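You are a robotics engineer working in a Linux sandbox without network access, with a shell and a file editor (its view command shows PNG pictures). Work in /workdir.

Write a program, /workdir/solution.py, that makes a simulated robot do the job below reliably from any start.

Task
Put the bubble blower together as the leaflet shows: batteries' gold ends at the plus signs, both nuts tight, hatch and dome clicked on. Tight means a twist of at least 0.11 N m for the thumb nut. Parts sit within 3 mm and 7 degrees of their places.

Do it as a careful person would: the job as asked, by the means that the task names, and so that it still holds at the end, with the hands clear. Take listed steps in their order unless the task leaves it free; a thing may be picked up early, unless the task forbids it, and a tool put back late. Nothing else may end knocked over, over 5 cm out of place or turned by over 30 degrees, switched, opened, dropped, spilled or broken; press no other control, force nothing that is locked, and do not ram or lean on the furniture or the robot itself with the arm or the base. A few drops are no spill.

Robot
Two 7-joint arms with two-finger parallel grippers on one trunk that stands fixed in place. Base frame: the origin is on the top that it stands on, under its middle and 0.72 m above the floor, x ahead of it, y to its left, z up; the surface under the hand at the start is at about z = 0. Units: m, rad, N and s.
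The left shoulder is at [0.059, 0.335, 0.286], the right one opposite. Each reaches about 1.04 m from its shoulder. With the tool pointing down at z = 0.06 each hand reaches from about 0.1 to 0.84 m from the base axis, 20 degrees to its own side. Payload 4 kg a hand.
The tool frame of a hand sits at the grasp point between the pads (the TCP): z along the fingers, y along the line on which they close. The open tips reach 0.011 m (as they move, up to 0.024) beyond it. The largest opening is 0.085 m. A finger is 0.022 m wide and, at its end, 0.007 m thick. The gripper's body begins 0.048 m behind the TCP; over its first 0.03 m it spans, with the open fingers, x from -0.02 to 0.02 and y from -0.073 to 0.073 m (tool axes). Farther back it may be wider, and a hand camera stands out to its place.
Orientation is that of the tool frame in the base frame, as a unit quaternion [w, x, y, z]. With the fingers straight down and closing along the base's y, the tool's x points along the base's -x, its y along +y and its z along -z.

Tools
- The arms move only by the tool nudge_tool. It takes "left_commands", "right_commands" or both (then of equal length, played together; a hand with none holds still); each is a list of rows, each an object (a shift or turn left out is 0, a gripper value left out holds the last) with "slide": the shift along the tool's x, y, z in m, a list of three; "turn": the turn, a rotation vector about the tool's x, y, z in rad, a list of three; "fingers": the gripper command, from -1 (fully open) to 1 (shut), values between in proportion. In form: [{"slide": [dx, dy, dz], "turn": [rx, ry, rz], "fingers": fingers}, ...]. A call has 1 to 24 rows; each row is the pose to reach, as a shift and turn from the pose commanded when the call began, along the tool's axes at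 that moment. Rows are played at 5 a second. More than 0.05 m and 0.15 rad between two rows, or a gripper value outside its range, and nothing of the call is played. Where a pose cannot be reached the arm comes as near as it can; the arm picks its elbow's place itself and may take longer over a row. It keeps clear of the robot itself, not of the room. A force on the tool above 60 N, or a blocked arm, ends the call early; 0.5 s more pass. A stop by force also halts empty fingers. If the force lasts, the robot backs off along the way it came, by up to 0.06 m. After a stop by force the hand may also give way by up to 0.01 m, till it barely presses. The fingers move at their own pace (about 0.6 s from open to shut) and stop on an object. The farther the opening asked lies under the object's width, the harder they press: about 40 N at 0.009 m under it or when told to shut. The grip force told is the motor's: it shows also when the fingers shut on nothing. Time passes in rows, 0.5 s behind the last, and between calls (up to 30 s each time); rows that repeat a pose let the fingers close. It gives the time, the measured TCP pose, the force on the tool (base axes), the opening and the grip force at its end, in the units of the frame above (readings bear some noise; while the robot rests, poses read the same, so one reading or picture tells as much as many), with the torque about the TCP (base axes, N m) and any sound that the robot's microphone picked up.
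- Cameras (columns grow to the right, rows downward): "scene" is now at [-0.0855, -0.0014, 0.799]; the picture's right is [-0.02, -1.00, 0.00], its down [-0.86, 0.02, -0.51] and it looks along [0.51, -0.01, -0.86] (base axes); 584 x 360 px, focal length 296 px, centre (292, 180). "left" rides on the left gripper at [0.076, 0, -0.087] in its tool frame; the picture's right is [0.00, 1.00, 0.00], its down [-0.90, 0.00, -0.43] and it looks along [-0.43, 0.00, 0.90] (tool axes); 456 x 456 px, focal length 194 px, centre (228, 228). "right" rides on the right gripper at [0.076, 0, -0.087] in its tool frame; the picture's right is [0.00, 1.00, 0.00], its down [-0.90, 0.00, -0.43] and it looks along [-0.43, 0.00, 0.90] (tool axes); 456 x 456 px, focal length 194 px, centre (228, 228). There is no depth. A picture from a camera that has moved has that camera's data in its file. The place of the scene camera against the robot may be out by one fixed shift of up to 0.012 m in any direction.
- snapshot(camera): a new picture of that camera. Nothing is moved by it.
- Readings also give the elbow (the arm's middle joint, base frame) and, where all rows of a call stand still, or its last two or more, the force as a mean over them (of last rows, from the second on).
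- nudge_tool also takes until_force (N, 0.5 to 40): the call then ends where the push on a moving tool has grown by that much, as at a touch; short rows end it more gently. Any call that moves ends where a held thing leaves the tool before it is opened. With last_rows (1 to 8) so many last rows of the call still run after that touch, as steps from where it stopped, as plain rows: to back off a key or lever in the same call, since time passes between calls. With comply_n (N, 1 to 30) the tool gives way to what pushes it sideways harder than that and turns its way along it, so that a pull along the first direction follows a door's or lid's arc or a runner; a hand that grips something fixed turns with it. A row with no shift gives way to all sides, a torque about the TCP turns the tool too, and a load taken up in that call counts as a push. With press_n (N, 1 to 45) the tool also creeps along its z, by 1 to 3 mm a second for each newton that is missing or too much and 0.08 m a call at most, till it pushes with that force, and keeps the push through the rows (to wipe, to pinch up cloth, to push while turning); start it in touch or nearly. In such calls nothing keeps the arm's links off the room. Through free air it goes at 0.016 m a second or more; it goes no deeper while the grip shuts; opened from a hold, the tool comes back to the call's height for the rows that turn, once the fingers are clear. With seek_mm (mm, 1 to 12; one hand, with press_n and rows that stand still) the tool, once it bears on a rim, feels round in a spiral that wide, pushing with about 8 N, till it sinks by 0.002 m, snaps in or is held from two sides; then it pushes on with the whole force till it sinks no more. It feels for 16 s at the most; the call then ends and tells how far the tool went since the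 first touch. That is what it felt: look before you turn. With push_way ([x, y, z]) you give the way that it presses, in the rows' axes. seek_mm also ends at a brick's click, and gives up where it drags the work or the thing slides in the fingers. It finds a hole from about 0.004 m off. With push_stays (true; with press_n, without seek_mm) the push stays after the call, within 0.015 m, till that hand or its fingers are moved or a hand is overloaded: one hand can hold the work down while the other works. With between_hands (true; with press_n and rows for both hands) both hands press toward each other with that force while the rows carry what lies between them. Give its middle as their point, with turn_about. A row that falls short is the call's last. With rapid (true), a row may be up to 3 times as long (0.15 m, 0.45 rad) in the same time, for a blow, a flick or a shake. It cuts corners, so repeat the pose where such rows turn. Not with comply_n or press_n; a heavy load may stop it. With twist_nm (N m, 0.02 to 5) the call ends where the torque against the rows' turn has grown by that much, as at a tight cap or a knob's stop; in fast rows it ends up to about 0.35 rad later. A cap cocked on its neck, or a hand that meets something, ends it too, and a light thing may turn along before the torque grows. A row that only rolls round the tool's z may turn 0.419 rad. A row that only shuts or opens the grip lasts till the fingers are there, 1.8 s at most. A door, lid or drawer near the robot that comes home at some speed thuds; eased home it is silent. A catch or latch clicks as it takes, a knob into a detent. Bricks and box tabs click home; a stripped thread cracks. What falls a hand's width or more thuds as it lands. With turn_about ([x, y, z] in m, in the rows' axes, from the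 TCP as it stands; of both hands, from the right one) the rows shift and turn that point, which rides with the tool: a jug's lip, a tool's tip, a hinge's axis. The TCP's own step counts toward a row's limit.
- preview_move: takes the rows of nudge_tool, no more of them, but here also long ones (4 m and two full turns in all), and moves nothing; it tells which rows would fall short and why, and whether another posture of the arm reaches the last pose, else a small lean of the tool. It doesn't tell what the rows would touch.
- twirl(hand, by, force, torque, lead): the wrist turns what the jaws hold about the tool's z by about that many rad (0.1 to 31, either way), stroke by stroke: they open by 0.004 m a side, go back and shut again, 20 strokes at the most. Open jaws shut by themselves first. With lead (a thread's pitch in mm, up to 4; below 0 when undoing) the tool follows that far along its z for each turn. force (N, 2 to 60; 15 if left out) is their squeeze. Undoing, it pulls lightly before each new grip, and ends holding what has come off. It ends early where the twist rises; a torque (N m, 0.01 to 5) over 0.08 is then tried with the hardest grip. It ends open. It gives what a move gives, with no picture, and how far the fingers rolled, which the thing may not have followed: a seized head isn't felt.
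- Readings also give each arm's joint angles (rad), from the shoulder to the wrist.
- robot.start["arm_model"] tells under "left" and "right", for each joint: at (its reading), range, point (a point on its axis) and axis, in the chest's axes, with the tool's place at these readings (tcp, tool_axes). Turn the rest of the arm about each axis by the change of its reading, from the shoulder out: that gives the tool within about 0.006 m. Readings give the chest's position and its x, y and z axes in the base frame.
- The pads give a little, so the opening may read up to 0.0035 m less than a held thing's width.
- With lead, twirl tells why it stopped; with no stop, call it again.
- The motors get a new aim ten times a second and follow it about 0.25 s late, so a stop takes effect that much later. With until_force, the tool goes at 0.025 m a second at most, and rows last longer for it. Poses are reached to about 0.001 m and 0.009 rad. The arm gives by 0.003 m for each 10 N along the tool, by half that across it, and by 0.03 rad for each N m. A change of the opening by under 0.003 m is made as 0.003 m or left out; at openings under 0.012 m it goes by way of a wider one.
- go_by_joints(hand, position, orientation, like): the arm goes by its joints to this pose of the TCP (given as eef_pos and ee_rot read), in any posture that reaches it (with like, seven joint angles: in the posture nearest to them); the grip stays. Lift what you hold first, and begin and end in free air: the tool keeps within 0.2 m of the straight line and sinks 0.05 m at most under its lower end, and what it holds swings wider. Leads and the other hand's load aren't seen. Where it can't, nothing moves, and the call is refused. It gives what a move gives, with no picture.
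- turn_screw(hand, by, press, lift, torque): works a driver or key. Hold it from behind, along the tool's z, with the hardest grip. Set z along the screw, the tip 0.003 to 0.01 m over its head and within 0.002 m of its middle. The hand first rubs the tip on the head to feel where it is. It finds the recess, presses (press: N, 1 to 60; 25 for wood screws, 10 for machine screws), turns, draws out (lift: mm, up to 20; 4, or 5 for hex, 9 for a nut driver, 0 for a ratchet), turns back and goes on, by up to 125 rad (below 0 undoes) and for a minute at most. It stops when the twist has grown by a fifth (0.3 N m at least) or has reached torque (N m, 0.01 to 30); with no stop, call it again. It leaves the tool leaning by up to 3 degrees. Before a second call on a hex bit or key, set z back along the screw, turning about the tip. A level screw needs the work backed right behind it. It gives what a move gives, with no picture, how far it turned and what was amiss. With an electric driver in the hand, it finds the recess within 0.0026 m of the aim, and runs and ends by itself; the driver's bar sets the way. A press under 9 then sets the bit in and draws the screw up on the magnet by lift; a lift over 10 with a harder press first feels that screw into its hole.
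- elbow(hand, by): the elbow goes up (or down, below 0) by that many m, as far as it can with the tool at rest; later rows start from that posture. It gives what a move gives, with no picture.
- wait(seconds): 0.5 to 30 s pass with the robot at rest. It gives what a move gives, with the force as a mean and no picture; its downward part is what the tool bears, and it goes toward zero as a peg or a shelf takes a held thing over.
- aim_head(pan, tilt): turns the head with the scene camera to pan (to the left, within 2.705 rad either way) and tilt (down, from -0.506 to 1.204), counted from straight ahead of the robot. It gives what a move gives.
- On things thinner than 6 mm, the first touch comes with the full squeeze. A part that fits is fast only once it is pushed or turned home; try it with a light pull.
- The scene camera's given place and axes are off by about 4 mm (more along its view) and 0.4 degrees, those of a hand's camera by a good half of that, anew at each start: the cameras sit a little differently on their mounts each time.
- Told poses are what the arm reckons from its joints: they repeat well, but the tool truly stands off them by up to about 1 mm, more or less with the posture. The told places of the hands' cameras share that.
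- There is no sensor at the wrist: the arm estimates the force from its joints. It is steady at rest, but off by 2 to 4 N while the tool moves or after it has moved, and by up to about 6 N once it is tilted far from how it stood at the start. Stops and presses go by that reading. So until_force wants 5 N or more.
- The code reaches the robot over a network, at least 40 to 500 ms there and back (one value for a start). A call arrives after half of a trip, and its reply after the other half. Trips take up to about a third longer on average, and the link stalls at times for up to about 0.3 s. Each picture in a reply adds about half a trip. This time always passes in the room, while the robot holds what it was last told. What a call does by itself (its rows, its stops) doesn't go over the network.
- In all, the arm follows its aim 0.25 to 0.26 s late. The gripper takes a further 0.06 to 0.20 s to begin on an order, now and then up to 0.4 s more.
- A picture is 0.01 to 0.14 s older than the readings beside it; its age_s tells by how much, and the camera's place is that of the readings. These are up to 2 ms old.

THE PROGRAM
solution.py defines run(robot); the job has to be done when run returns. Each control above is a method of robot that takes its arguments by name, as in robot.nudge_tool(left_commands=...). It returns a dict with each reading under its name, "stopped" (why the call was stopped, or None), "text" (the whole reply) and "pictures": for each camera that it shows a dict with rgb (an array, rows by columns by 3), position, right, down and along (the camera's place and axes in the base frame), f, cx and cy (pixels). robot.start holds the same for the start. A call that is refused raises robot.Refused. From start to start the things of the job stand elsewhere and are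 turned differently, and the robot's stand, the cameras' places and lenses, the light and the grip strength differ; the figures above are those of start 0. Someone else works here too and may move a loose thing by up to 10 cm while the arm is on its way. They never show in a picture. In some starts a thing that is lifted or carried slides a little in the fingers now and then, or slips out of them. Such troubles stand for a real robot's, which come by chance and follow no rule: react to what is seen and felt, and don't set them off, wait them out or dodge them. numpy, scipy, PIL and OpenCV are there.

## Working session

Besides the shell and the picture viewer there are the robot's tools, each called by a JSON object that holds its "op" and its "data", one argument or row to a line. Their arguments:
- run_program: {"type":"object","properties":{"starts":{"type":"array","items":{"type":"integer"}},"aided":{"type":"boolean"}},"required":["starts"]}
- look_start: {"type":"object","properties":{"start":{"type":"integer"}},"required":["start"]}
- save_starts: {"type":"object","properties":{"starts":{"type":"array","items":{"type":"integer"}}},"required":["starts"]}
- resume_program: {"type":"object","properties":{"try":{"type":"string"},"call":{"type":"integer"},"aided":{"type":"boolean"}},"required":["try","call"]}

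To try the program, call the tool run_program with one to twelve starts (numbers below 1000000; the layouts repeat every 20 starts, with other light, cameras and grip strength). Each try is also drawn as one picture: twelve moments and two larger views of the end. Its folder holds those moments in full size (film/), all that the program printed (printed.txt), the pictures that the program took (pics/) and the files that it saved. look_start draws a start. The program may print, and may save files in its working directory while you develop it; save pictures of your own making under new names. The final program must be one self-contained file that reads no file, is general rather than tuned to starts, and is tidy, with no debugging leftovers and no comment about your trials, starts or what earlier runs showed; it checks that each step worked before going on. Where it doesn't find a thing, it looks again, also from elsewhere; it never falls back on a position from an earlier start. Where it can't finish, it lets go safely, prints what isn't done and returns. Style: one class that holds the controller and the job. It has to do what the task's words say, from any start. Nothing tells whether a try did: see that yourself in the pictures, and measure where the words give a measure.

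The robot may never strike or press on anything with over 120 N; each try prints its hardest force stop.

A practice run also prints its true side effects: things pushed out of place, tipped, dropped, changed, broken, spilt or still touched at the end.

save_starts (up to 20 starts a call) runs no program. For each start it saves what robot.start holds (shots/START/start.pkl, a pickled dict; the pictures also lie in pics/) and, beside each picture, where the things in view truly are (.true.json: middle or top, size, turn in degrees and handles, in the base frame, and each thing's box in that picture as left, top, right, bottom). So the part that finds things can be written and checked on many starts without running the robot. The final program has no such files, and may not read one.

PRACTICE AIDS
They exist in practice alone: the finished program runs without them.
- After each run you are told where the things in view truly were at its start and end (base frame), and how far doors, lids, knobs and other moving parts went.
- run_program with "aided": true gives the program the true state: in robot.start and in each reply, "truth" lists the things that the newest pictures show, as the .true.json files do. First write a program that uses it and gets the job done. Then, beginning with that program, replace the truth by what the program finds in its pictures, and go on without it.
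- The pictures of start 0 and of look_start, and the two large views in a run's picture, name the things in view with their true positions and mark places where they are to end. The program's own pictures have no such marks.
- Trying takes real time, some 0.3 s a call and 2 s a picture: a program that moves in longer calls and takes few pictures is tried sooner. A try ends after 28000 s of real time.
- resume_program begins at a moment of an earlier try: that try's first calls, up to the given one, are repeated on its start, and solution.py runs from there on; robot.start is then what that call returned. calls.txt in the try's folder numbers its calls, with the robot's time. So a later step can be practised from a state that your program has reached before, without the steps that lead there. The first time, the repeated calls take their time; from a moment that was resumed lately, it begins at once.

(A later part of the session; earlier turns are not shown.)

```bash
cd /workdir && cat dev/see.py dev/find.py
```

```text
# ---------------------------------------------------------------- matching meshes to pictures

OPPONENT = np.array([[1 / 3, 1 / 3, 1 / 3], [0.9, -0.9, 0.0], [0.45, 0.45, -0.9]])


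def told_pose(picture):
    return frame([picture["right"], picture["down"], picture["along"]], picture["position"])


def make_view(picture, mount):
    """A white-balanced picture with its camera's told and corrected pose (x right, y down, z along)."""
    rgb = picture["rgb"].astype(np.float32)
    sample = rgb[::4, ::4].reshape(-1, 3) + 1
    grey = sample[(sample.max(1) < 1.3 * sample.min(1)) & (sample.min(1) > 40) & (sample.max(1) < 250)]
    if len(grey) > 200:
        rgb = rgb / np.median(grey / grey.mean(1, keepdims=True), 0).astype(np.float32)
    tones = cv2.GaussianBlur(rgb @ OPPONENT.T.astype(np.float32), (0, 0), 0.6)
    told = told_pose(picture)
    return Bag(rgb=rgb, tones=tones, told=told, camera=told @ mount, f=picture["f"], size=np.array(rgb.shape[1::-1]),
               centre=np.array([picture["cx"], picture["cy"]]) - 0.5, screens=[])


def to_pixels(view, points):
    """Pixels of points that are given in the camera's frame."""
    return view.centre + view.f * points[..., :2] / np.maximum(points[..., 2:], 1e-4)


def project(view, points):
    return to_pixels(view, apply(inverse(view.camera), points))


def cast(view, pixels, height):
    """Where the rays through pixels meet a level plane."""
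    pixels = np.asarray(pixels, float)
    rays = np.concatenate([(pixels - view.centre) / view.f, np.ones(pixels.shape[:-1] + (1,))], -1)
    rays = rays @ view.camera[:3, :3].T
    return view.camera[:3, 3] + rays * ((height - view.camera[2, 3]) / np.minimum(rays[..., 2:], -1e-3))


def look_up(image, pixels):
    pixels = pixels.astype(np.float32)
    return cv2.remap(image, pixels[..., 0], pixels[..., 1], cv2.INTER_LINEAR, borderMode=cv2.BORDER_REPLICATE)


def clipped(polygon, near=0.01):
    """The part of a polygon (camera's frame) that lies in front of the lens."""
    kept = []
    for a, b in zip(polygon, np.roll(polygon, -1, 0)):
        if a[2] >= near:
            kept.append(a)
        if (a[2] >= near) != (b[2] >= near):
            kept.append(a + (b - a) * (near - a[2]) / (b[2] - a[2]))
    return np.array(kept).reshape(-1, 3)


def render(view, things, zoom=2, whole=False):
    """Face numbers and inverse depths of (mesh, pose) pairs, in a window round the first or in the whole picture."""
    to_camera = inverse(view.camera)
    span = np.array([[0, 0], view.size]) if whole else project(view, apply(things[0][1], things[0][0].corners))
    low = np.clip(np.floor(span.min(0)) - 3, 0, view.size - 1)
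    size = ((np.clip(np.ceil(span.max(0)) + 4, low + 1, view.size) - low) * zoom).astype(int)
    numbers = np.full(size[::-1], -1, np.int32)
    nearness = np.zeros(size[::-1], np.float32)
    across, down = [((low[k] + np.arange(size[k]) / zoom - view.centre[k]) / view.f).astype(np.float32) for k in (0, 1)]
    count = 0
    for mesh, pose in things:
        seen = to_camera @ pose
        corners, normals = apply(seen, mesh.corners), mesh.normals @ seen[:3, :3].T
        pixels = (to_pixels(view, corners) - low) * zoom
        offsets = (normals * corners[mesh.first]).sum(1)
        behind = corners[:, 2].min() < 0.01
        hidden = not behind and ((pixels.max(0) < 0).any() or (pixels.min(0) > size).any())
        for k in [] if hidden else np.flatnonzero(offsets < -1e-5):
            polygon = pixels[mesh.faces[k]]
            if behind:
                polygon = (to_pixels(view, clipped(corners[mesh.faces[k]])) - low) * zoom
                if len(polygon) < 3:
                    continue
            polygon = np.round(polygon * 16).astype(np.int32)
            x, y, w, h = cv2.boundingRect(polygon)
            x0, y0, x1, y1 = max(x >> 4, 0), max(y >> 4, 0), min((x + w >> 4) + 2, size[0]), min((y + h >> 4) + 2, size[1])
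            if x0 >= x1 or y0 >= y1:
                continue
            mask = cv2.fillPoly(np.zeros((y1 - y0, x1 - x0), np.uint8), [polygon - (x0 * 16, y0 * 16)], 1, shift=4)
            a, b, c = (normals[k] / offsets[k]).tolist()
            plane = np.minimum(a * across[x0:x1] + (b * down[y0:y1, None] + c),
                               1 / max(corners[mesh.faces[k], 2].min(), 0.01))
            front = (mask > 0) & (plane > nearness[y0:y1, x0:x1])
            nearness[y0:y1, x0:x1][front] = plane[front]
            numbers[y0:y1, x0:x1][front] = count + k
        count += len(mesh.faces)
    return Bag(numbers=numbers, nearness=nearness, low=low, zoom=zoom,
               paints=np.vstack([mesh.paints for mesh, _ in things] + [[0, 0, 0]]),
               normals=np.vstack([mesh.normals @ pose[:3, :3].T for mesh, pose in things] + [[0, 0, 0]]))


def edge_marks(view, mesh, pose, others=(), spacing=2.0):
    """Points on the mesh's visible edges, their directions, and the change of colour expected across them."""
    seen = inverse(view.camera) @ pose
    corners = apply(seen, mesh.corners)
    front = ((mesh.normals @ seen[:3, :3].T) * corners[mesh.first]).sum(1) < 0
    one, two = front[mesh.edges[:, 2]], front[mesh.edges[:, 3]]
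    edges = mesh.edges[(one != two) | (one & mesh.sharp)]
    ends = to_pixels(view, corners)[edges[:, :2]]
    lengths = np.minimum(np.linalg.norm(ends[:, 1] - ends[:, 0], axis=1), 600)
    counts = np.where(lengths > 0.8, np.maximum(1, np.round(lengths / spacing)), 0).astype(int)
    which = np.repeat(np.arange(len(edges)), counts)
    share = (np.arange(len(which)) - np.repeat(np.cumsum(counts) - counts, counts) + 0.5) / counts[which]
    ways = mesh.corners[edges[which, 1]] - mesh.corners[edges[which, 0]]
    marks = Bag(points=mesh.corners[edges[which, 0]] + share[:, None] * ways, ways=unit(ways),
                edges=edges[which, :2], share=share)
    local, pixels, normals = place_marks(view, marks, pose)
    drawing = render(view, [(mesh, pose), *others, *view.screens])

    def read(image, offset):
        spots = np.round((pixels + offset * normals - drawing.low) * drawing.zoom).astype(int)
        return image[np.clip(spots[:, 1], 0, image.shape[0] - 1), np.clip(spots[:, 0], 0, image.shape[1] - 1)]

    numbers = np.array([read(drawing.numbers, offset) for offset in (-0.8, 0.8, -2.0, 2.0)])
    depths = 1 / np.maximum([read(drawing.nearness, offset) for offset in (-0.8, 0.8, -2.0, 2.0)], 1e-3)
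    left, right = numbers[:2]
    foreign = numbers >= len(mesh.faces)
    keep = (local[:, 2] > 0.02) & ((pixels > 3) & (pixels < view.size - 4)).all(1)
    keep &= depths[:2].max(0) > local[:, 2] - 0.8 * MM
    keep &= ~(foreign & (depths < local[:, 2] - 5 * MM)).any(0)
    keep &= ((numbers >= 0) & ~foreign)[:2].any(0)
    alike = (drawing.paints[left] == drawing.paints[right]).all(1)
    keep &= ~(alike & ((drawing.normals[left] * drawing.normals[right]).sum(1) > 0.9)
              & (np.abs(depths[0] - depths[1]) < 3 * MM))
    change = (drawing.paints[right] - drawing.paints[left]) @ OPPONENT.T
    change[(left < 0) | (right < 0), 0] = 0
    marks.change = unit(change) * (np.linalg.norm(change, axis=1, keepdims=True) > 22)
    marks.worth = np.where(alike, 0.4, 1.0) * np.minimum(1, lengths[which] / spacing)
    return Bag(**{name: values[keep] for name, values in vars(marks).items()})


def place_marks(view, marks, pose):
    """The marks in the camera's frame, their pixels, and their edges' normals in the picture."""
    seen = inverse(view.camera) @ pose
    local = apply(seen, marks.points)
    pixels = to_pixels(view, local)
    along = unit(to_pixels(view, local + 1e-4 * marks.ways @ seen[:3, :3].T) - pixels)
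    return local, pixels, np.column_stack([along[:, 1], -along[:, 0]])


def edge_profiles(view, marks, pixels, normals, reach):
    """How strong a fitting edge is at half-pixel steps across each mark."""
    offsets = np.arange(-2 * reach - 2, 2 * reach + 3) / 2
    spots = pixels[:, None] + offsets[:, None] * normals[:, None]
    aside = 0.7 * normals[:, None, ::-1] * [1, -1]
    tones = (look_up(view.tones, spots + aside) + look_up(view.tones, spots - aside)) / 2
    slopes = (tones[:, 2:] - tones[:, :-2]) / (tones[:, :, 0].mean(1) + 15)[:, None, None]
    sizes = np.linalg.norm(slopes, axis=2)
    agreement = (slopes * marks.change[:, None]).sum(2) / (sizes + 1e-6)
    return offsets[1:-1], sizes * np.where(marks.change.any(1)[:, None], np.clip(0.4 + 1.5 * agreement, 0, 1), 1)


def edge_peaks(view, marks, pose, reach):
    """Candidate edges across each mark, and how the marks move with a step of the pose."""
    local, pixels, normals = place_marks(view, marks, pose)
    offsets, strength = edge_profiles(view, marks, pixels, normals, reach)
    before, at, after = strength[:, :-2], strength[:, 1:-1], strength[:, 2:]
    places = offsets[1:-1] + 0.25 * np.clip((after - before) / np.maximum(2 * at - before - after, 1e-6), -1, 1)
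    weights = ((at > before) & (at >= after)) * at ** 2 / (at ** 2 + 0.06 ** 2)
    pull = np.column_stack([normals, -(normals * local[:, :2]).sum(1) / local[:, 2]]) * (view.f / local[:, 2:])
    own_pull = pull @ (inverse(view.camera) @ pose)[:3, :3]
    return Bag(places=places, weights=weights, worth=marks.worth, pull=own_pull,
               by_pose=np.hstack([own_pull, np.cross(marks.points, own_pull)]),
               by_camera=-np.hstack([pull, np.cross(local, pull)]))


def soft_match(peaks, moved, blur):
    """Each mark's weighted offset to the edges near it once it has moved, and the trust in that."""
    weights = peaks.weights * np.exp(-0.5 * ((peaks.places - moved[:, None]) / blur) ** 2)
    total = weights.sum(1)
    return (weights * peaks.places).sum(1) / (total + 1e-9), peaks.worth * total / (total + 0.15)


def solve_step(blocks, stiffness, error, blurs):
    """The step that lays marks on edges. Blocks are (peaks, Jacobian); a prior pulls the error to zero."""
    step = np.zeros(len(error))
    for blur in blurs:
        matrix, vector = stiffness.copy(), -stiffness @ error
        for peaks, jacobian in blocks:
            offsets, trust = soft_match(peaks, jacobian @ step, blur)
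            weighted = jacobian.T * (trust / max(blur, 1.5) ** 2)
            matrix += weighted @ jacobian
            vector += weighted @ offsets
        step = np.linalg.solve(matrix, vector)
    return step


COARSE = ((8, (4.0, 3.0, 2.0)), (4, (1.6, 1.1, 0.8)), (2, (0.7, 0.6)))
FINE = COARSE[1:]


def spread(across, up, tilt, yaw):
    """How far a thing's middle may be off, across and up in mm, and its tilt and yaw in degrees."""
    return np.array([across * MM, across * MM, up * MM, tilt * DEG, tilt * DEG, yaw * DEG])


def share_matched(blocks, step):
    """The share of the marks that lie on an edge after the step."""
    matched = sum(soft_match(peaks, jacobian @ step, 0.6)[1].sum() for peaks, jacobian in blocks)
    return matched / (sum(peaks.worth.sum() for peaks, _ in blocks) + 2)


def fit(views, mesh, guess, sigmas, others=(), rounds=FINE):
    """The pose near the guess at which the mesh's edges lie on those in the views, and the share that does."""
    pose, turn = guess, guess[:3, :3]
    to_base = np.block([[turn, turn @ np.cross(np.eye(3), mesh.middle).T], [0 * turn, turn]])
    stiffness = to_base.T @ np.diag(sigmas ** -2) @ to_base
    for reach, blurs in rounds:
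        found = [(view, edge_marks(view, mesh, pose, others)) for view in views]
        found = [edge_peaks(view, marks, pose, reach) for view, marks in found if len(marks.worth) > 8]
        blocks = [(peaks, peaks.by_pose) for peaks in found]
        step = solve_step(blocks, stiffness, step_of(inverse(guess) @ pose), blurs)
        pose = pose @ stepped(step)
    return pose, share_matched(blocks, step)


def fit_mount(views, mesh, guess, sigmas, others):
    """Like fit, but also finds how the camera sits off its told place. Gives the pose, that offset and the share."""
    pose, mount = guess, np.zeros(6)
    stiffness = np.diag(np.r_[sigmas, spread(2.5, 2.5, 0.3, 0.3)] ** -2)
    for reach, blurs in COARSE[:1] * 2 + FINE:
        blocks = []
        for view in views:
            view.camera = view.told @ stepped(mount)
            marks = edge_marks(view, mesh, pose, others)
            if len(marks.worth) > 8:
                peaks = edge_peaks(view, marks, pose, reach)
                blocks.append((peaks, np.hstack([peaks.by_pose, peaks.by_camera])))
        step = solve_step(blocks, stiffness, np.r_[step_of(inverse(guess) @ pose), mount], blurs)
        pose, mount = pose @ stepped(step[:6]), mount + step[6:]
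    for view in views:
        view.camera = view.told @ stepped(mount)
    return pose, stepped(mount), share_matched(blocks, step)


def apart(view, mesh, one, other):
    """How many pixels the mesh's corners lie apart between two poses."""
    gaps = project(view, apply(one, mesh.corners)) - project(view, apply(other, mesh.corners))
    return math.sqrt((gaps ** 2).sum(1).mean())


# ---------------------------------------------------------------- finding things in pictures

MAT_TOP = 0.006
MAT = np.array([[0.07, -0.205], [0.97, 0.145]])
BENCH = np.array([[0.0, -0.27], [1.05, 0.42]])
STAND = np.array([(-205, 0), (-350, 268), (-402, 0)])
FIXTURES = build([prism(STAND, 308, 732, WHITE, frame([(0, 1, 0), (0, 0, 1), (1, 0, 0)], (0, 0, 0))),
                  post(56, 0, 700, WHITE), *[post(62, 0, 300, WHITE, 59, y) for y in (-335, 335)]])
CELL, TILE = 1.5 * MM, 3 * MM
BEARINGS = 8
FACE_WORTH = 0.12
EDGE_TOLL = 0.45


def inside(box, points, margin=0.0):
    return ((points[..., :2] > box[0] + margin) & (points[..., :2] < box[1] - margin)).all(-1)


def widen(mask, pixels):
    return cv2.dilate(mask.astype(np.float32), np.ones((2 * pixels + 1,) * 2))


def is_grey(paint):
    return np.ptp(paint) < 10


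def likeness(view, paint):
    """How well each pixel fits a paint, from 0 to 1."""
    key = tuple(paint)
    if key not in view.likes:
        tone = OPPONENT @ paint
        tint = complex(*tone[1:]) / (tone[0] + 21)
        if is_grey(paint):
            misfit = (np.abs(view.tints) / 0.16) ** 2 + (np.log(view.light / float(tone[0] + 10)) / 0.5) ** 2
        else:
            error = view.tints / tint - 1
            misfit = (error.real / 0.33) ** 2 + (error.imag / (0.06 + 0.035 / abs(tint))) ** 2
        view.likes[key] = np.exp(-misfit ** 2 / 4).astype(np.float32)
    return view.likes[key]


def measure(view):
    """Adds to a view each pixel's tint and brightness against the mat, and how well it passes for the bare bench."""
    tones = view.tones
    floor = cast(view, np.stack(np.meshgrid(*map(np.arange, view.size)), -1), 0.0)
    view.clear = 1 - widen(render(view, view.screens, 1, True).numbers >= 0, 4)
    bare = inside(BENCH, floor, 0.03) & (np.hypot(tones[..., 1], tones[..., 2]) < 0.1 * tones[..., 0]) & (view.clear > 0)
    level = np.median((tones[..., 0] / np.where(inside(MAT, floor), 1, 1.87))[bare]) if bare.sum() > 500 else 70
    tones = tones * np.float32(100 / level)
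    view.light, view.likes = tones[..., 0] + 10, {}
< truncated lines 299-314 >
....numbers < 0, -1, shades.ravel()[drawing.numbers])
        view.plain, view.covered = view.bench * widen(shades < 0, 2), widen(shades >= 0, 4)
        for shade in np.unique(shades[shades >= 0]):
            view.plain = np.maximum(view.plain, likeness(view, palette[shade]) * widen(shades == shade, 3))
    view.plain = np.minimum(1, np.maximum(view.plain, likeness(view, BLUE) * view.covered))


def sample(view, image, points):
    """An image's values at a grid of points, and how freely the view shows each of them."""
    local = apply(inverse(view.camera), points)
    pixels = to_pixels(view, local)
    shown = (local[..., 2] > 0.04) & ((pixels > 1) & (pixels < view.size - 2)).all(-1)
    pixels = np.clip(pixels, 0, view.size)
    return look_up(image, pixels), look_up(view.clear, pixels) * shown * np.minimum(1, 0.25 / np.abs(local[..., 2])) ** 2


def chart(views, images, grid):
    """The mean of the views' images at a grid of points."""
    values, weights = np.moveaxis([sample(view, image, grid) for view, image in zip(views, images)], 1, 0)
    return (values * weights).sum(0) / (weights.sum(0) + 0.15)


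def level_grid(height):
    """Points over the whole bench, a tile apart."""
    x, y = np.meshgrid(*(np.arange(low, high, TILE) for low, high in BENCH.T))
    return np.stack([x, y, np.full_like(x, height)], -1)


def relief_of(known):
    """The height of the bench, or of the known (mesh, pose) pairs on it, at each tile."""
    grid = level_grid(0.0)
    view = Bag(camera=frame(np.diag([1, -1, -1]), (*grid[-1, 0, :2], 50.0)), f=50.0 / TILE, centre=np.zeros(2),
               size=np.array(grid.shape[1::-1]))
    nearness = render(view, [*known, (FIXTURES, np.eye(4))], 1, True).nearness[::-1]
    return np.maximum(50.0 - 1 / np.maximum(nearness, 0.01), MAT_TOP * inside(MAT, grid)).astype(np.float32)


def height_at(relief, points):
    column, row = np.clip(np.rint((points[..., :2] - BENCH[0]) / TILE), 0, np.array(relief.shape[::-1]) - 1).astype(int).T
    return relief[row, column]


def disc(radius):
    return cv2.getStructuringElement(cv2.MORPH_ELLIPSE, (2 * round(radius / TILE) + 1,) * 2)


def evidence(view, mesh):
    """Pixels that have the mesh's main paint and are not accounted for; for a grey mesh also corners on the bench."""
    paint = mesh.paints[0]
    if not is_grey(paint):
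        return likeness(view, paint) * (1 - view.plain)
    greyness = np.exp(-(np.abs(view.tints) / 0.16) ** 4 / 4).astype(np.float32)
    corners = cv2.cornerMinEigenVal(np.log(view.light), 7) * (1 - view.covered) * (1 - widen(1 - greyness, 5))
    own = np.max([likeness(view, paint) for paint in mesh.palette], 0)
    return np.maximum(own * (1 - view.plain), 0.6 * corners / (corners + 0.001))


def likely_spots(views, mesh, relief, count):
    """The points over the bench, and over what stands on it, at which the views show most evidence of the mesh."""
    images, ceiling = [evidence(view, mesh) for view in views], cv2.dilate(relief, disc(0.6 * mesh.radius))
    grids = np.array([level_grid(height) for height in np.arange(13, 70, 12) * MM])
    charts = np.array([cv2.GaussianBlur(chart(views, images, grid) ** 2, (0, 0), 0.45 * mesh.radius / TILE) for grid in grids])
    charts *= (grids[..., 2] < np.minimum(ceiling, 0.06) + 14 * MM) & (grids[..., 2] > cv2.erode(relief, disc(9 * MM)))
    spots, least = [], max(0.003, 0.1 * charts.max())
    while len(spots) < count and charts.max() > least:
        spots.append(grids[np.unravel_index(charts.argmax(), charts.shape)])
        charts[np.linalg.norm((grids - spots[-1])[..., :2], axis=-1) < mesh.radius + 12 * MM] = 0
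    return spots


def sphere(count):
    """Directions spread evenly."""
    z = 1 - (2 * np.arange(count) + 1) / count
    angles = np.arange(count) * math.pi * (3 - math.sqrt(5))
    return np.column_stack([np.sqrt(1 - z ** 2) * np.cos(angles), np.sqrt(1 - z ** 2) * np.sin(angles), z])


def facing(way):
    """Axes (as rows) whose third one points this way."""
    side = unit(np.cross([0.31, 0.95, 0.02], way))
    return np.array([side, np.cross(way, side), way])


def face_marks(view, mesh, pose, others=(), zoom=1):
    """Points all over the mesh's visible faces (its own frame), and the place of each one's paint in its palette."""
    drawing = render(view, [(mesh, pose), *others, *view.screens], zoom)
    rows, columns = np.nonzero((drawing.numbers >= 0) & (drawing.numbers < len(mesh.faces)))
    rays = np.column_stack([(np.column_stack([columns, rows]) / zoom + drawing.low - view.centre) / view.f, np.ones(len(rows))])
    points = apply(inverse(pose) @ view.camera, rays / drawing.nearness[rows, columns, None])
    return points, mesh.shades.ravel()[drawing.numbers[rows, columns]]


def aspects_of(mesh, count=70):
    """Marks on the edges and faces that the mesh shows from each of many sides, with the mm or mm2 each stands for."""
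    if not mesh.aspects:
        sides, found = sphere(110), []
        for side in sides:
            view = Bag(camera=frame(facing(-side), mesh.middle + 0.3 * side), f=300.0, size=np.array([120, 120]),
                       centre=np.array([60.0, 60.0]), screens=[])
            marks, (points, shades) = edge_marks(view, mesh, np.eye(4)), face_marks(view, mesh, np.eye(4))
            on_edges = np.searchsorted(np.cumsum(marks.worth), (np.arange(count) + 0.5) / count * marks.worth.sum())
            on_faces = ((np.arange(count) * 0.618034) % 1 * len(points)).astype(int)
            found.append((np.vstack([marks.points[on_edges], points[on_faces]]) - mesh.middle, marks.ways[on_edges],
                          shades[on_faces], np.repeat([2 * marks.worth.sum(), FACE_WORTH * len(points)], count) / count))
        points, ways, shades, weights = map(np.array, zip(*found))
        mesh.aspects = Bag(sides=sides, points=points, ways=ways, shades=shades, weights=weights)
    return mesh.aspects


def attitudes(mesh):
    """Rotation matrices that cover the ways in which the mesh can lie and look different."""
    turns = []
    for tilt in range(0, 181, 15):
        count = max(1, round(24 * math.sin(tilt * DEG) / (mesh.looks or 24)))
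        for bearing in np.arange(count) * 2 * math.pi / count / (mesh.looks or 1):
            lean = spin(y=tilt * DEG) @ spin(z=bearing)
            if mesh.rolls == 1 or lean[2, 2] > -0.01 and (mesh.rolls or abs(lean[2, 1]) < 0.01):
                turns += [(spin(z=yaw * DEG) @ lean)[:3, :3] for yaw in range(0, 360, 15)]
    return np.array(turns)


def righted(mesh, pose):
    """Of the poses in which the mesh looks the same, the most upright one."""
    if mesh.rolls == 1:
        return pose
    roll = math.atan2(-pose[2, 1], pose[2, 2])
    if mesh.rolls:
        roll -= wrap(roll, 2 * math.pi / mesh.rolls)
    return pose @ shift(*mesh.middle) @ spin(x=roll) @ shift(*-mesh.middle)


def features(view, mesh, spot, axes, half):
    """Maps round a spot, square to the line of sight: edges by bearing, then what each of the mesh's paints gains."""
    cells = np.arange(-half, half + 1) * CELL
    grid = spot + cells[None, :, None] * axes[0] + cells[:, None, None] * axes[1]
    tones, shown = sample(view, view.tones, grid)
    slopes = [cv2.Sobel(tones, cv2.CV_32F, *way) / (4 * (tones[..., :1] + 15)) for way in ((1, 0), (0, 1))]
    bearings = ring(1, 2 * BEARINGS)[:BEARINGS]
    sizes = np.array([np.linalg.norm(slopes[1] * x - slopes[0] * y, axis=2) for x, y in bearings])
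    sizes *= (sizes / (sizes.max(0) + 1e-6)) ** 4
    maps = [size ** 2 / (size ** 2 + 0.12 ** 2) - EDGE_TOLL for size in sizes]
    maps += [sample(view, likeness(view, paint) - view.plain, grid)[0] for paint in mesh.palette]
    return np.array([cv2.GaussianBlur(layer, (0, 0), 0.6) for layer in maps]) * (shown > 0)


def search(views, mesh, spot, ceiling, count=6):
    """The best distinct poses of the mesh near a spot, with its foot between the table and a ceiling."""
    aspects, turns = aspects_of(mesh), attitudes(mesh)
    reach, size = math.ceil((0.4 * mesh.radius + 5 * MM) / CELL), math.ceil(mesh.radius / CELL)
    across = np.arange(2 - reach, reach - 1) * CELL
    offsets = np.array(list(itertools.product(across, across, np.arange(-9, 10, 3) * MM)))
    tables = []
    for view in views:
        axes = facing(unit(spot - view.camera[:3, 3]))
        maps = features(view, mesh, spot, axes, size + reach)
        windows = np.lib.stride_tricks.sliding_window_view(maps, (2 * reach + 1,) * 2, (1, 2))
        seen = axes @ turns
        side = (-seen[:, 2] @ aspects.sides.T).argmax(1)
        flat = seen[:, :2].transpose(0, 2, 1)
        cells, ways = np.rint(aspects.points[side] @ flat / CELL).astype(int) + size, aspects.ways[side] @ flat
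        bearings = np.rint(np.arctan2(ways[..., 1], ways[..., 0]) / math.pi * BEARINGS).astype(int) % BEARINGS
        index = np.ravel_multi_index((np.hstack([bearings, BEARINGS + aspects.shades[side]]), cells[..., 1], cells[..., 0]),
                                     windows.shape[:3], "clip")
        marks = sparse.csr_matrix((aspects.weights[side].ravel().astype(np.float32), index.ravel(),
                                   np.arange(len(turns) + 1) * index.shape[1]), (len(turns), np.prod(windows.shape[:3])))
        moved = np.clip(np.rint(offsets @ axes[:2].T / CELL).astype(int) + reach, 0, 2 * reach)
        tables.append((marks @ windows.reshape(marks.shape[1], -1), moved[:, 1] * (2 * reach + 1) + moved[:, 0]))
    best = np.argsort(-sum(table.max(1) for table, _ in tables))[:500]
    scores = sum(table[best][:, moved] for table, moved in tables)
    feet = spot[2] + offsets[:, 2] + (turns[best, 2] @ (mesh.corners - mesh.middle).T).min(1)[:, None]
    scores[(feet < -2.5 * MM) | (feet > ceiling + 2.5 * MM)] = -np.inf
    poses, clouds = [], []
    for k in np.argsort(-scores.max(1))[:120]:
        pose = frame(turns[best[k]].T, spot + offsets[scores[k].argmax()]) @ shift(*-mesh.middle)
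        if len(poses) < count and all(differ(mesh, pose, other) > 25 * DEG for other in poses):
            poses.append(pose)
    return poses


def differ(mesh, one, other):
    """The angle between two poses of a mesh, apart from turns that leave its look the same."""
    change = inverse(righted(mesh, one)) @ righted(mesh, other)
    return max(tilt_of(change), abs(wrap(yaw_of(change), 2 * math.pi / mesh.looks)) if mesh.looks else 0)


def judge(views, mesh, pose, others):
    """How much of the views the mesh accounts for at a pose: mm of edges and mm2 of faces, less those it gets wrong."""
    score, total = 0.0, 0.02
    for view in views:
        marks = edge_marks(view, mesh, pose, others)
        if len(marks.worth) > 8:
            scale = np.linalg.norm(apply(pose, mesh.middle) - view.camera[:3, 3]) / view.f / MM
            trust = soft_match(edge_peaks(view, marks, pose, 2), np.zeros(len(marks.worth)), 0.7)[1]
            points, shades = face_marks(view, mesh, pose, others)
            column, row = np.clip(np.rint(project(view, apply(pose, points))), 0, view.size - 1).astype(int).T
            gains = np.array([likeness(view, paint)[row, column] for paint in mesh.palette])
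            gain = (gains[shades, np.arange(len(shades))] - view.plain[row, column]).sum()
            score += (2 * scale * (trust - EDGE_TOLL * marks.worth).sum() + FACE_WORTH * scale ** 2 * gain) / scale
            total += 1 / scale
    return score / total


def best_views(views, point, radius, count=4):
    """The views that show all of a ball best."""
    probes = point + np.column_stack([ring(radius, 8), np.zeros(8)])
    shown = np.array([sample(view, view.clear, probes[None])[1].min() for view in views])
    return [views[k] for k in np.argsort(-shown)[:count] if shown[k] > 0.3 * shown.max() > 0]


def settled(mesh, pose, ground):
    """The pose tipped onto the nearest face that the mesh can rest on, and set down at a height."""
    normal, middle = pose[:3, :3] @ mesh.rests[(mesh.rests @ pose[2, :3]).argmin()], apply(pose, mesh.middle)
    tip = unit(np.cross(normal, [0, 0, -1])) * math.acos(min(1.0, -normal[2]))
    pose = shift(*middle) @ spin(*tip) @ shift(*-middle) @ pose
    return shift(z=ground - apply(pose, mesh.corners)[:, 2].min()) @ pose


def refine(views, mesh, guess, relief, others):
    """Fits the mesh as lying flat and, where the ground is uneven, as leaning. Gives the better of these."""
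    middle, floor, found = apply(guess, mesh.middle), cv2.erode(relief, disc(TILE)), []
    starts = [(settled(mesh, guess, height_at(relief, middle)), spread(2.5, 1.2, 1, 8), 0)]
    if np.ptp(height_at(relief, middle + 1.15 * (apply(guess, mesh.cloud) - middle))) > 2 * MM:
        starts.append((guess, spread(2.5, 2.5, 8, 8), 12))
    for start, sigmas, toll in starts:
        pose, share = fit(views, mesh, start, sigmas, others)
        cloud = apply(pose, mesh.cloud)
        toll += 10 * max(0, (height_at(floor, cloud) - cloud[:, 2]).max() / MM - 2.5)
        found.append(Bag(mesh=mesh, pose=righted(mesh, pose), share=share, score=judge(views, mesh, pose, others) - toll))
    return max(found, key=lambda find: find.score)


def locate(views, mesh, spot, relief, others):
    """Poses of the mesh near a spot, with their scores and their shares of matched edges, the best one first."""
    views, ceiling = best_views(views, spot, mesh.radius), height_at(cv2.dilate(relief, disc(mesh.radius)), spot)
    guesses = search(views, mesh, spot, ceiling) if views else []
    return sorted((refine(views, mesh, guess, relief, others) for guess in guesses), key=lambda find: -find.score)


def locate_shell(views, mesh, height, others):
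    """Poses of the body or the cover, lying flat at a height, at which its outline fits a blue area."""
    grid = level_grid(height + 16 * MM)
    blue = chart(views, [np.maximum(likeness(view, BLUE), likeness(view, SKY)) * (1 - view.plain) for view in views], grid)
    half = math.ceil(mesh.radius / TILE) + 3
    blue = np.pad(blue, half).astype(np.float32)
    scores = []
    for yaw in np.arange(0, 360, 5) * DEG:
        outline = (OUTLINE * MM - mesh.middle[:2]) @ spin(z=yaw)[:2, :2].T / TILE + half
        shape = cv2.fillPoly(np.zeros((2 * half + 1,) * 2, np.float32), [np.rint(outline * 16).astype(np.int32)], 1, shift=4)
        scores.append(cv2.matchTemplate(blue, (2 * shape - widen(shape, 4)) / shape.sum(), cv2.TM_CCORR))
    scores, found = np.array(scores), []
    while len(found) < 2 and scores.max() > 0.25:
        turn, row, column = np.unravel_index(scores.argmax(), scores.shape)
        spot = grid[row, column]
        scores[:, np.linalg.norm(grid - spot, axis=-1) < 0.08] = 0
        guess = shift(*spot[:2], height) @ spin(z=turn * 5 * DEG) @ shift(*-mesh.middle[:2])
        near = best_views(views, spot, 0.04, 3)
        pose, share = fit(near, mesh, guess, spread(6, 2, 1, 4), others, COARSE[:1] + COARSE)
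        found.append(Bag(mesh=mesh, pose=pose, share=share, score=judge(near, mesh, pose, others)))
    return found
```

```bash
cd /workdir && sed -n 44,72p dev/find.py; cat dev/arm.py
```

```text
def measure(view):
    """Adds to a view each pixel's tint and brightness against the mat, and how well it passes for the bare bench."""
    tones = view.tones
    floor = cast(view, np.stack(np.meshgrid(*map(np.arange, view.size)), -1), 0.0)
    view.clear = 1 - widen(render(view, view.screens, 1, True).numbers >= 0, 4)
    bare = inside(BENCH, floor, 0.03) & (np.hypot(tones[..., 1], tones[..., 2]) < 0.1 * tones[..., 0]) & (view.clear > 0)
    level = np.median((tones[..., 0] / np.where(inside(MAT, floor), 1, 1.87))[bare]) if bare.sum() > 500 else 70
    tones = tones * np.float32(100 / level)
    view.light, view.likes = tones[..., 0] + 10, {}
    view.tints = (tones[..., 1] + 1j * tones[..., 2]) / (tones[..., 0] + 21)
    around = cv2.medianBlur(np.clip(view.light / 1.5, 1, 255).astype(np.uint8), 61) * np.float32(1.5)
    contrast = np.log(view.light / around)
    misfit = (np.abs(view.tints) / 0.16) ** 2 + (contrast / np.where(contrast > 0, 0.2, 0.5)) ** 2
    view.bench = np.exp(-misfit ** 2 / 4).astype(np.float32)


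def explain(view, known):
    """Notes for each pixel how well the bench or one of the known (mesh, pose) pairs accounts for it."""
    if not hasattr(view, "bench"):
        measure(view)
    view.plain, view.covered = view.bench, np.zeros_like(view.bench)
    if known:
        drawing = render(view, known, 1, True)
        palette, shades = np.unique(drawing.paints, axis=0, return_inverse=True)
        shades = np.where(drawing.numbers < 0, -1, shades.ravel()[drawing.numbers])
        view.plain, view.covered = view.bench * widen(shades < 0, 2), widen(shades >= 0, 4)
        for shade in np.unique(shades[shades >= 0]):
            view.plain = np.maximum(view.plain, likeness(view, palette[shade]) * widen(shades == shade, 3))
    view.plain = np.minimum(1, np.maximum(view.plain, likeness(view, BLUE) * view.covered))


# ---------------------------------------------------------------- the arms and their grippers

HANDS = ("left", "right")
DOWN = np.diag([-1.0, 1.0, -1.0, 1.0])
WIDEST = 0.085


def read_arm(model, chest):
    return Bag(rest=np.array(model["at"]), limits=np.array(model["range"]), points=apply(chest, model["point"]),
               axes=unit(np.array(model["axis"]) @ chest[:3, :3].T),
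               tool=chest @ frame(model["tool_axes"], model["tcp"]))


def forward(arm, joints):
    """The tool's pose, and a point and the direction of each joint's axis."""
    pose, points, axes = np.eye(4), [], []
    for point, axis, angle in zip(arm.points, arm.axes, joints - arm.rest):
        points.append(pose[:3, :3] @ point + pose[:3, 3])
        axes.append(pose[:3, :3] @ axis)
        turn = spin(*(axis * angle))
        turn[:3, 3] = point - turn[:3, :3] @ point
        pose = pose @ turn
    return pose @ arm.tool, np.array(points), np.array(axes)


def follow(arm, joints, target, rounds=12):
    """The nearest joint angles that bring the tool to the target, and whether they do."""
    for _ in range(rounds):
        pose, points, axes = forward(arm, joints)
        error = np.r_[target[:3, 3] - pose[:3, 3], 0.3 * cv2.Rodrigues(target[:3, :3] @ pose[:3, :3].T)[0].ravel()]
        if np.linalg.norm(error) < MM:
            return joints, True
        jacobian = np.vstack([np.cross(axes, pose[:3, 3] - points).T, 0.3 * axes.T])
        step = jacobian.T @ np.linalg.solve(jacobian @ jacobian.T + 2e-4 * np.eye(6), error)
        joints = joints + step * min(1, 0.5 / np.abs(step).max())
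    return joints, False


def slack(arm, joints):
    """How far the joints are from their limits, and the elbow from being straight (rad)."""
    return min((joints - arm.limits[:, 0]).min(), (arm.limits[:, 1] - joints).min(), joints[3] - 0.2)


def posture(arm, target):
    """The elbow-up joint angles for a pose of the tool, and their slack (below zero if out of reach)."""
    wrist = apply(target @ inverse(arm.tool), arm.points[5]) - arm.points[1]
    if np.linalg.norm(wrist) > np.linalg.norm(np.diff(arm.points[[1, 3, 5]], axis=0), axis=1).sum():
        return arm.rest, -1.0
    joints = np.array([0, 0.5, 0, 1.6, 0, 1.0, 0])
    joints[0] = math.atan2(wrist[1], wrist[0]) * arm.axes[0, 2]
    pose, _, axes = forward(arm, joints)
    joints[6] = swing_and_roll(pose, target)[1] * np.sign(axes[6] @ pose[:3, 2])
    joints, reached = follow(arm, joints, target)
    joints[6] = wrap(joints[6])
    return joints, slack(arm, joints) if reached else -1.0


def swing_and_roll(start, end):
    """The turn from one pose to another, as a swing of the tool's z and a roll about it."""
    axis = np.cross(start[:3, 2], end[:3, 2])
    swing = unit(axis) * math.atan2(np.linalg.norm(axis), start[:3, 2] @ end[:3, 2])
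    return swing, yaw_of(inverse(spin(*swing) @ start) @ end)


def line(start, end, step=0.045, laps=0):
    """Evenly spaced poses from start to end. Laps add whole turns to the roll."""
    swing, roll = swing_and_roll(start, end)
    roll += 2 * math.pi * laps
    way = end[:3, 3] - start[:3, 3]
    count = math.ceil(max(np.linalg.norm(way) / step, math.hypot(np.linalg.norm(swing), roll) / 0.135, 1))
    poses = []
    for share in np.arange(1, count + 1) / count:
        poses.append(spin(*(share * swing)) @ start @ spin(z=share * roll))
        poses[-1][:3, 3] = start[:3, 3] + share * way
    return poses


def tip_of(width):
    """How far the fingertips reach beyond the TCP at an opening."""
    return math.sqrt(0.0575 ** 2 - (width / 2 - 0.0057) ** 2) - 0.033


def gripper_boxes(width):
    """Boxes (low and high corner, tool's frame) round one half of the hand; the other half mirrors them."""
    half, tip = width / 2 / MM, tip_of(width) / MM
    return MM * np.array([
        [(-11, half, tip - 38), (11, half + 8, tip)], [(-7.5, half, tip - 38), (7.5, half + 13.5, tip - 6)],
        [(-15, half - 1, tip - 60), (15, half + 18, tip - 36)], [(-15, half, -50), (15, half + 36, tip - 42)],
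        [(-20, 0, -100), (20, 73, -48)], [(-54, 0, -125), (40, 40, -82)], [(40, 0, -130), (102, 18, -82)],
        [(-46, 0, -172), (88, 52, -125)], [(-48, 0, -360), (48, 48, -172)]])


def box_distance(boxes, points):
    """The least distance from the points to the boxes (0.03 at most), below zero if one lies inside."""
    near = points[((points > boxes[:, 0].min(0) - 0.03) & (points < boxes[:, 1].max(0) + 0.03)).all(1), None]
    beyond = np.maximum(boxes[:, 0] - near, near - boxes[:, 1])
    return (np.linalg.norm(np.maximum(beyond, 0), axis=2) + np.minimum(beyond.max(2), 0)).min(initial=0.03)


def clearance(tool, width, points):
    local = apply(inverse(tool), points)
    local[:, 1] = np.abs(local[:, 1])
    boxes = gripper_boxes(width)
    return min(box_distance(boxes[:2], local), box_distance(boxes[2:5], local), box_distance(boxes[5:], local))


def lowest(tool, width):
    """The height of the hand's lowest point."""
    boxes = gripper_boxes(width)
    up = tool[2, :3] * [1, -np.sign(tool[2, 1]), 1]
    return tool[2, 3] + (boxes * up).min(1).sum(1).min()


def tube(start, end, radius):
    """Points on a cylinder round a line."""
    length = np.linalg.norm(end - start)
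    axes = np.linalg.svd((end - start)[None])[2]
    middles = np.linspace(start, end, 2 + int(length / 0.025))
    return (middles[:, None] + ring(radius, 14) @ axes[1:]).reshape(-1, 3)


def gripper_mesh(width):
    """What the fingers and their links hide from the hand's own camera."""
    half, tip = width / 2 / MM, tip_of(width) / MM
    links = np.array([(half - 0.5, tip - 38), (8, -70), (8, -100), (75, -100), (75, -60), (half + 34, tip - 41),
                      (half + 14, tip - 37)])
    pad = np.array([(-11, -38), (11, -38), (11, -2), (9, 0), (-9, 0), (-11, -2)]) + [0, tip]
    solids = [block(30, 84, -100, -48, BLACK)]
    for side in (np.eye(4), spin(z=math.pi)):
        solids += [prism(pad, -half - 7.2, -half, SLATE, side @ spin(x=math.pi / 2)),
                   prism(rect(14, 6, 0, half + 10.2), tip - 38, tip - 6, BLACK, side),
                   prism(links, -14, 14, BLACK, side @ frame([(0, 1, 0), (0, 0, 1), (1, 0, 0)], (0, 0, 0)))]
    return build(solids)
```

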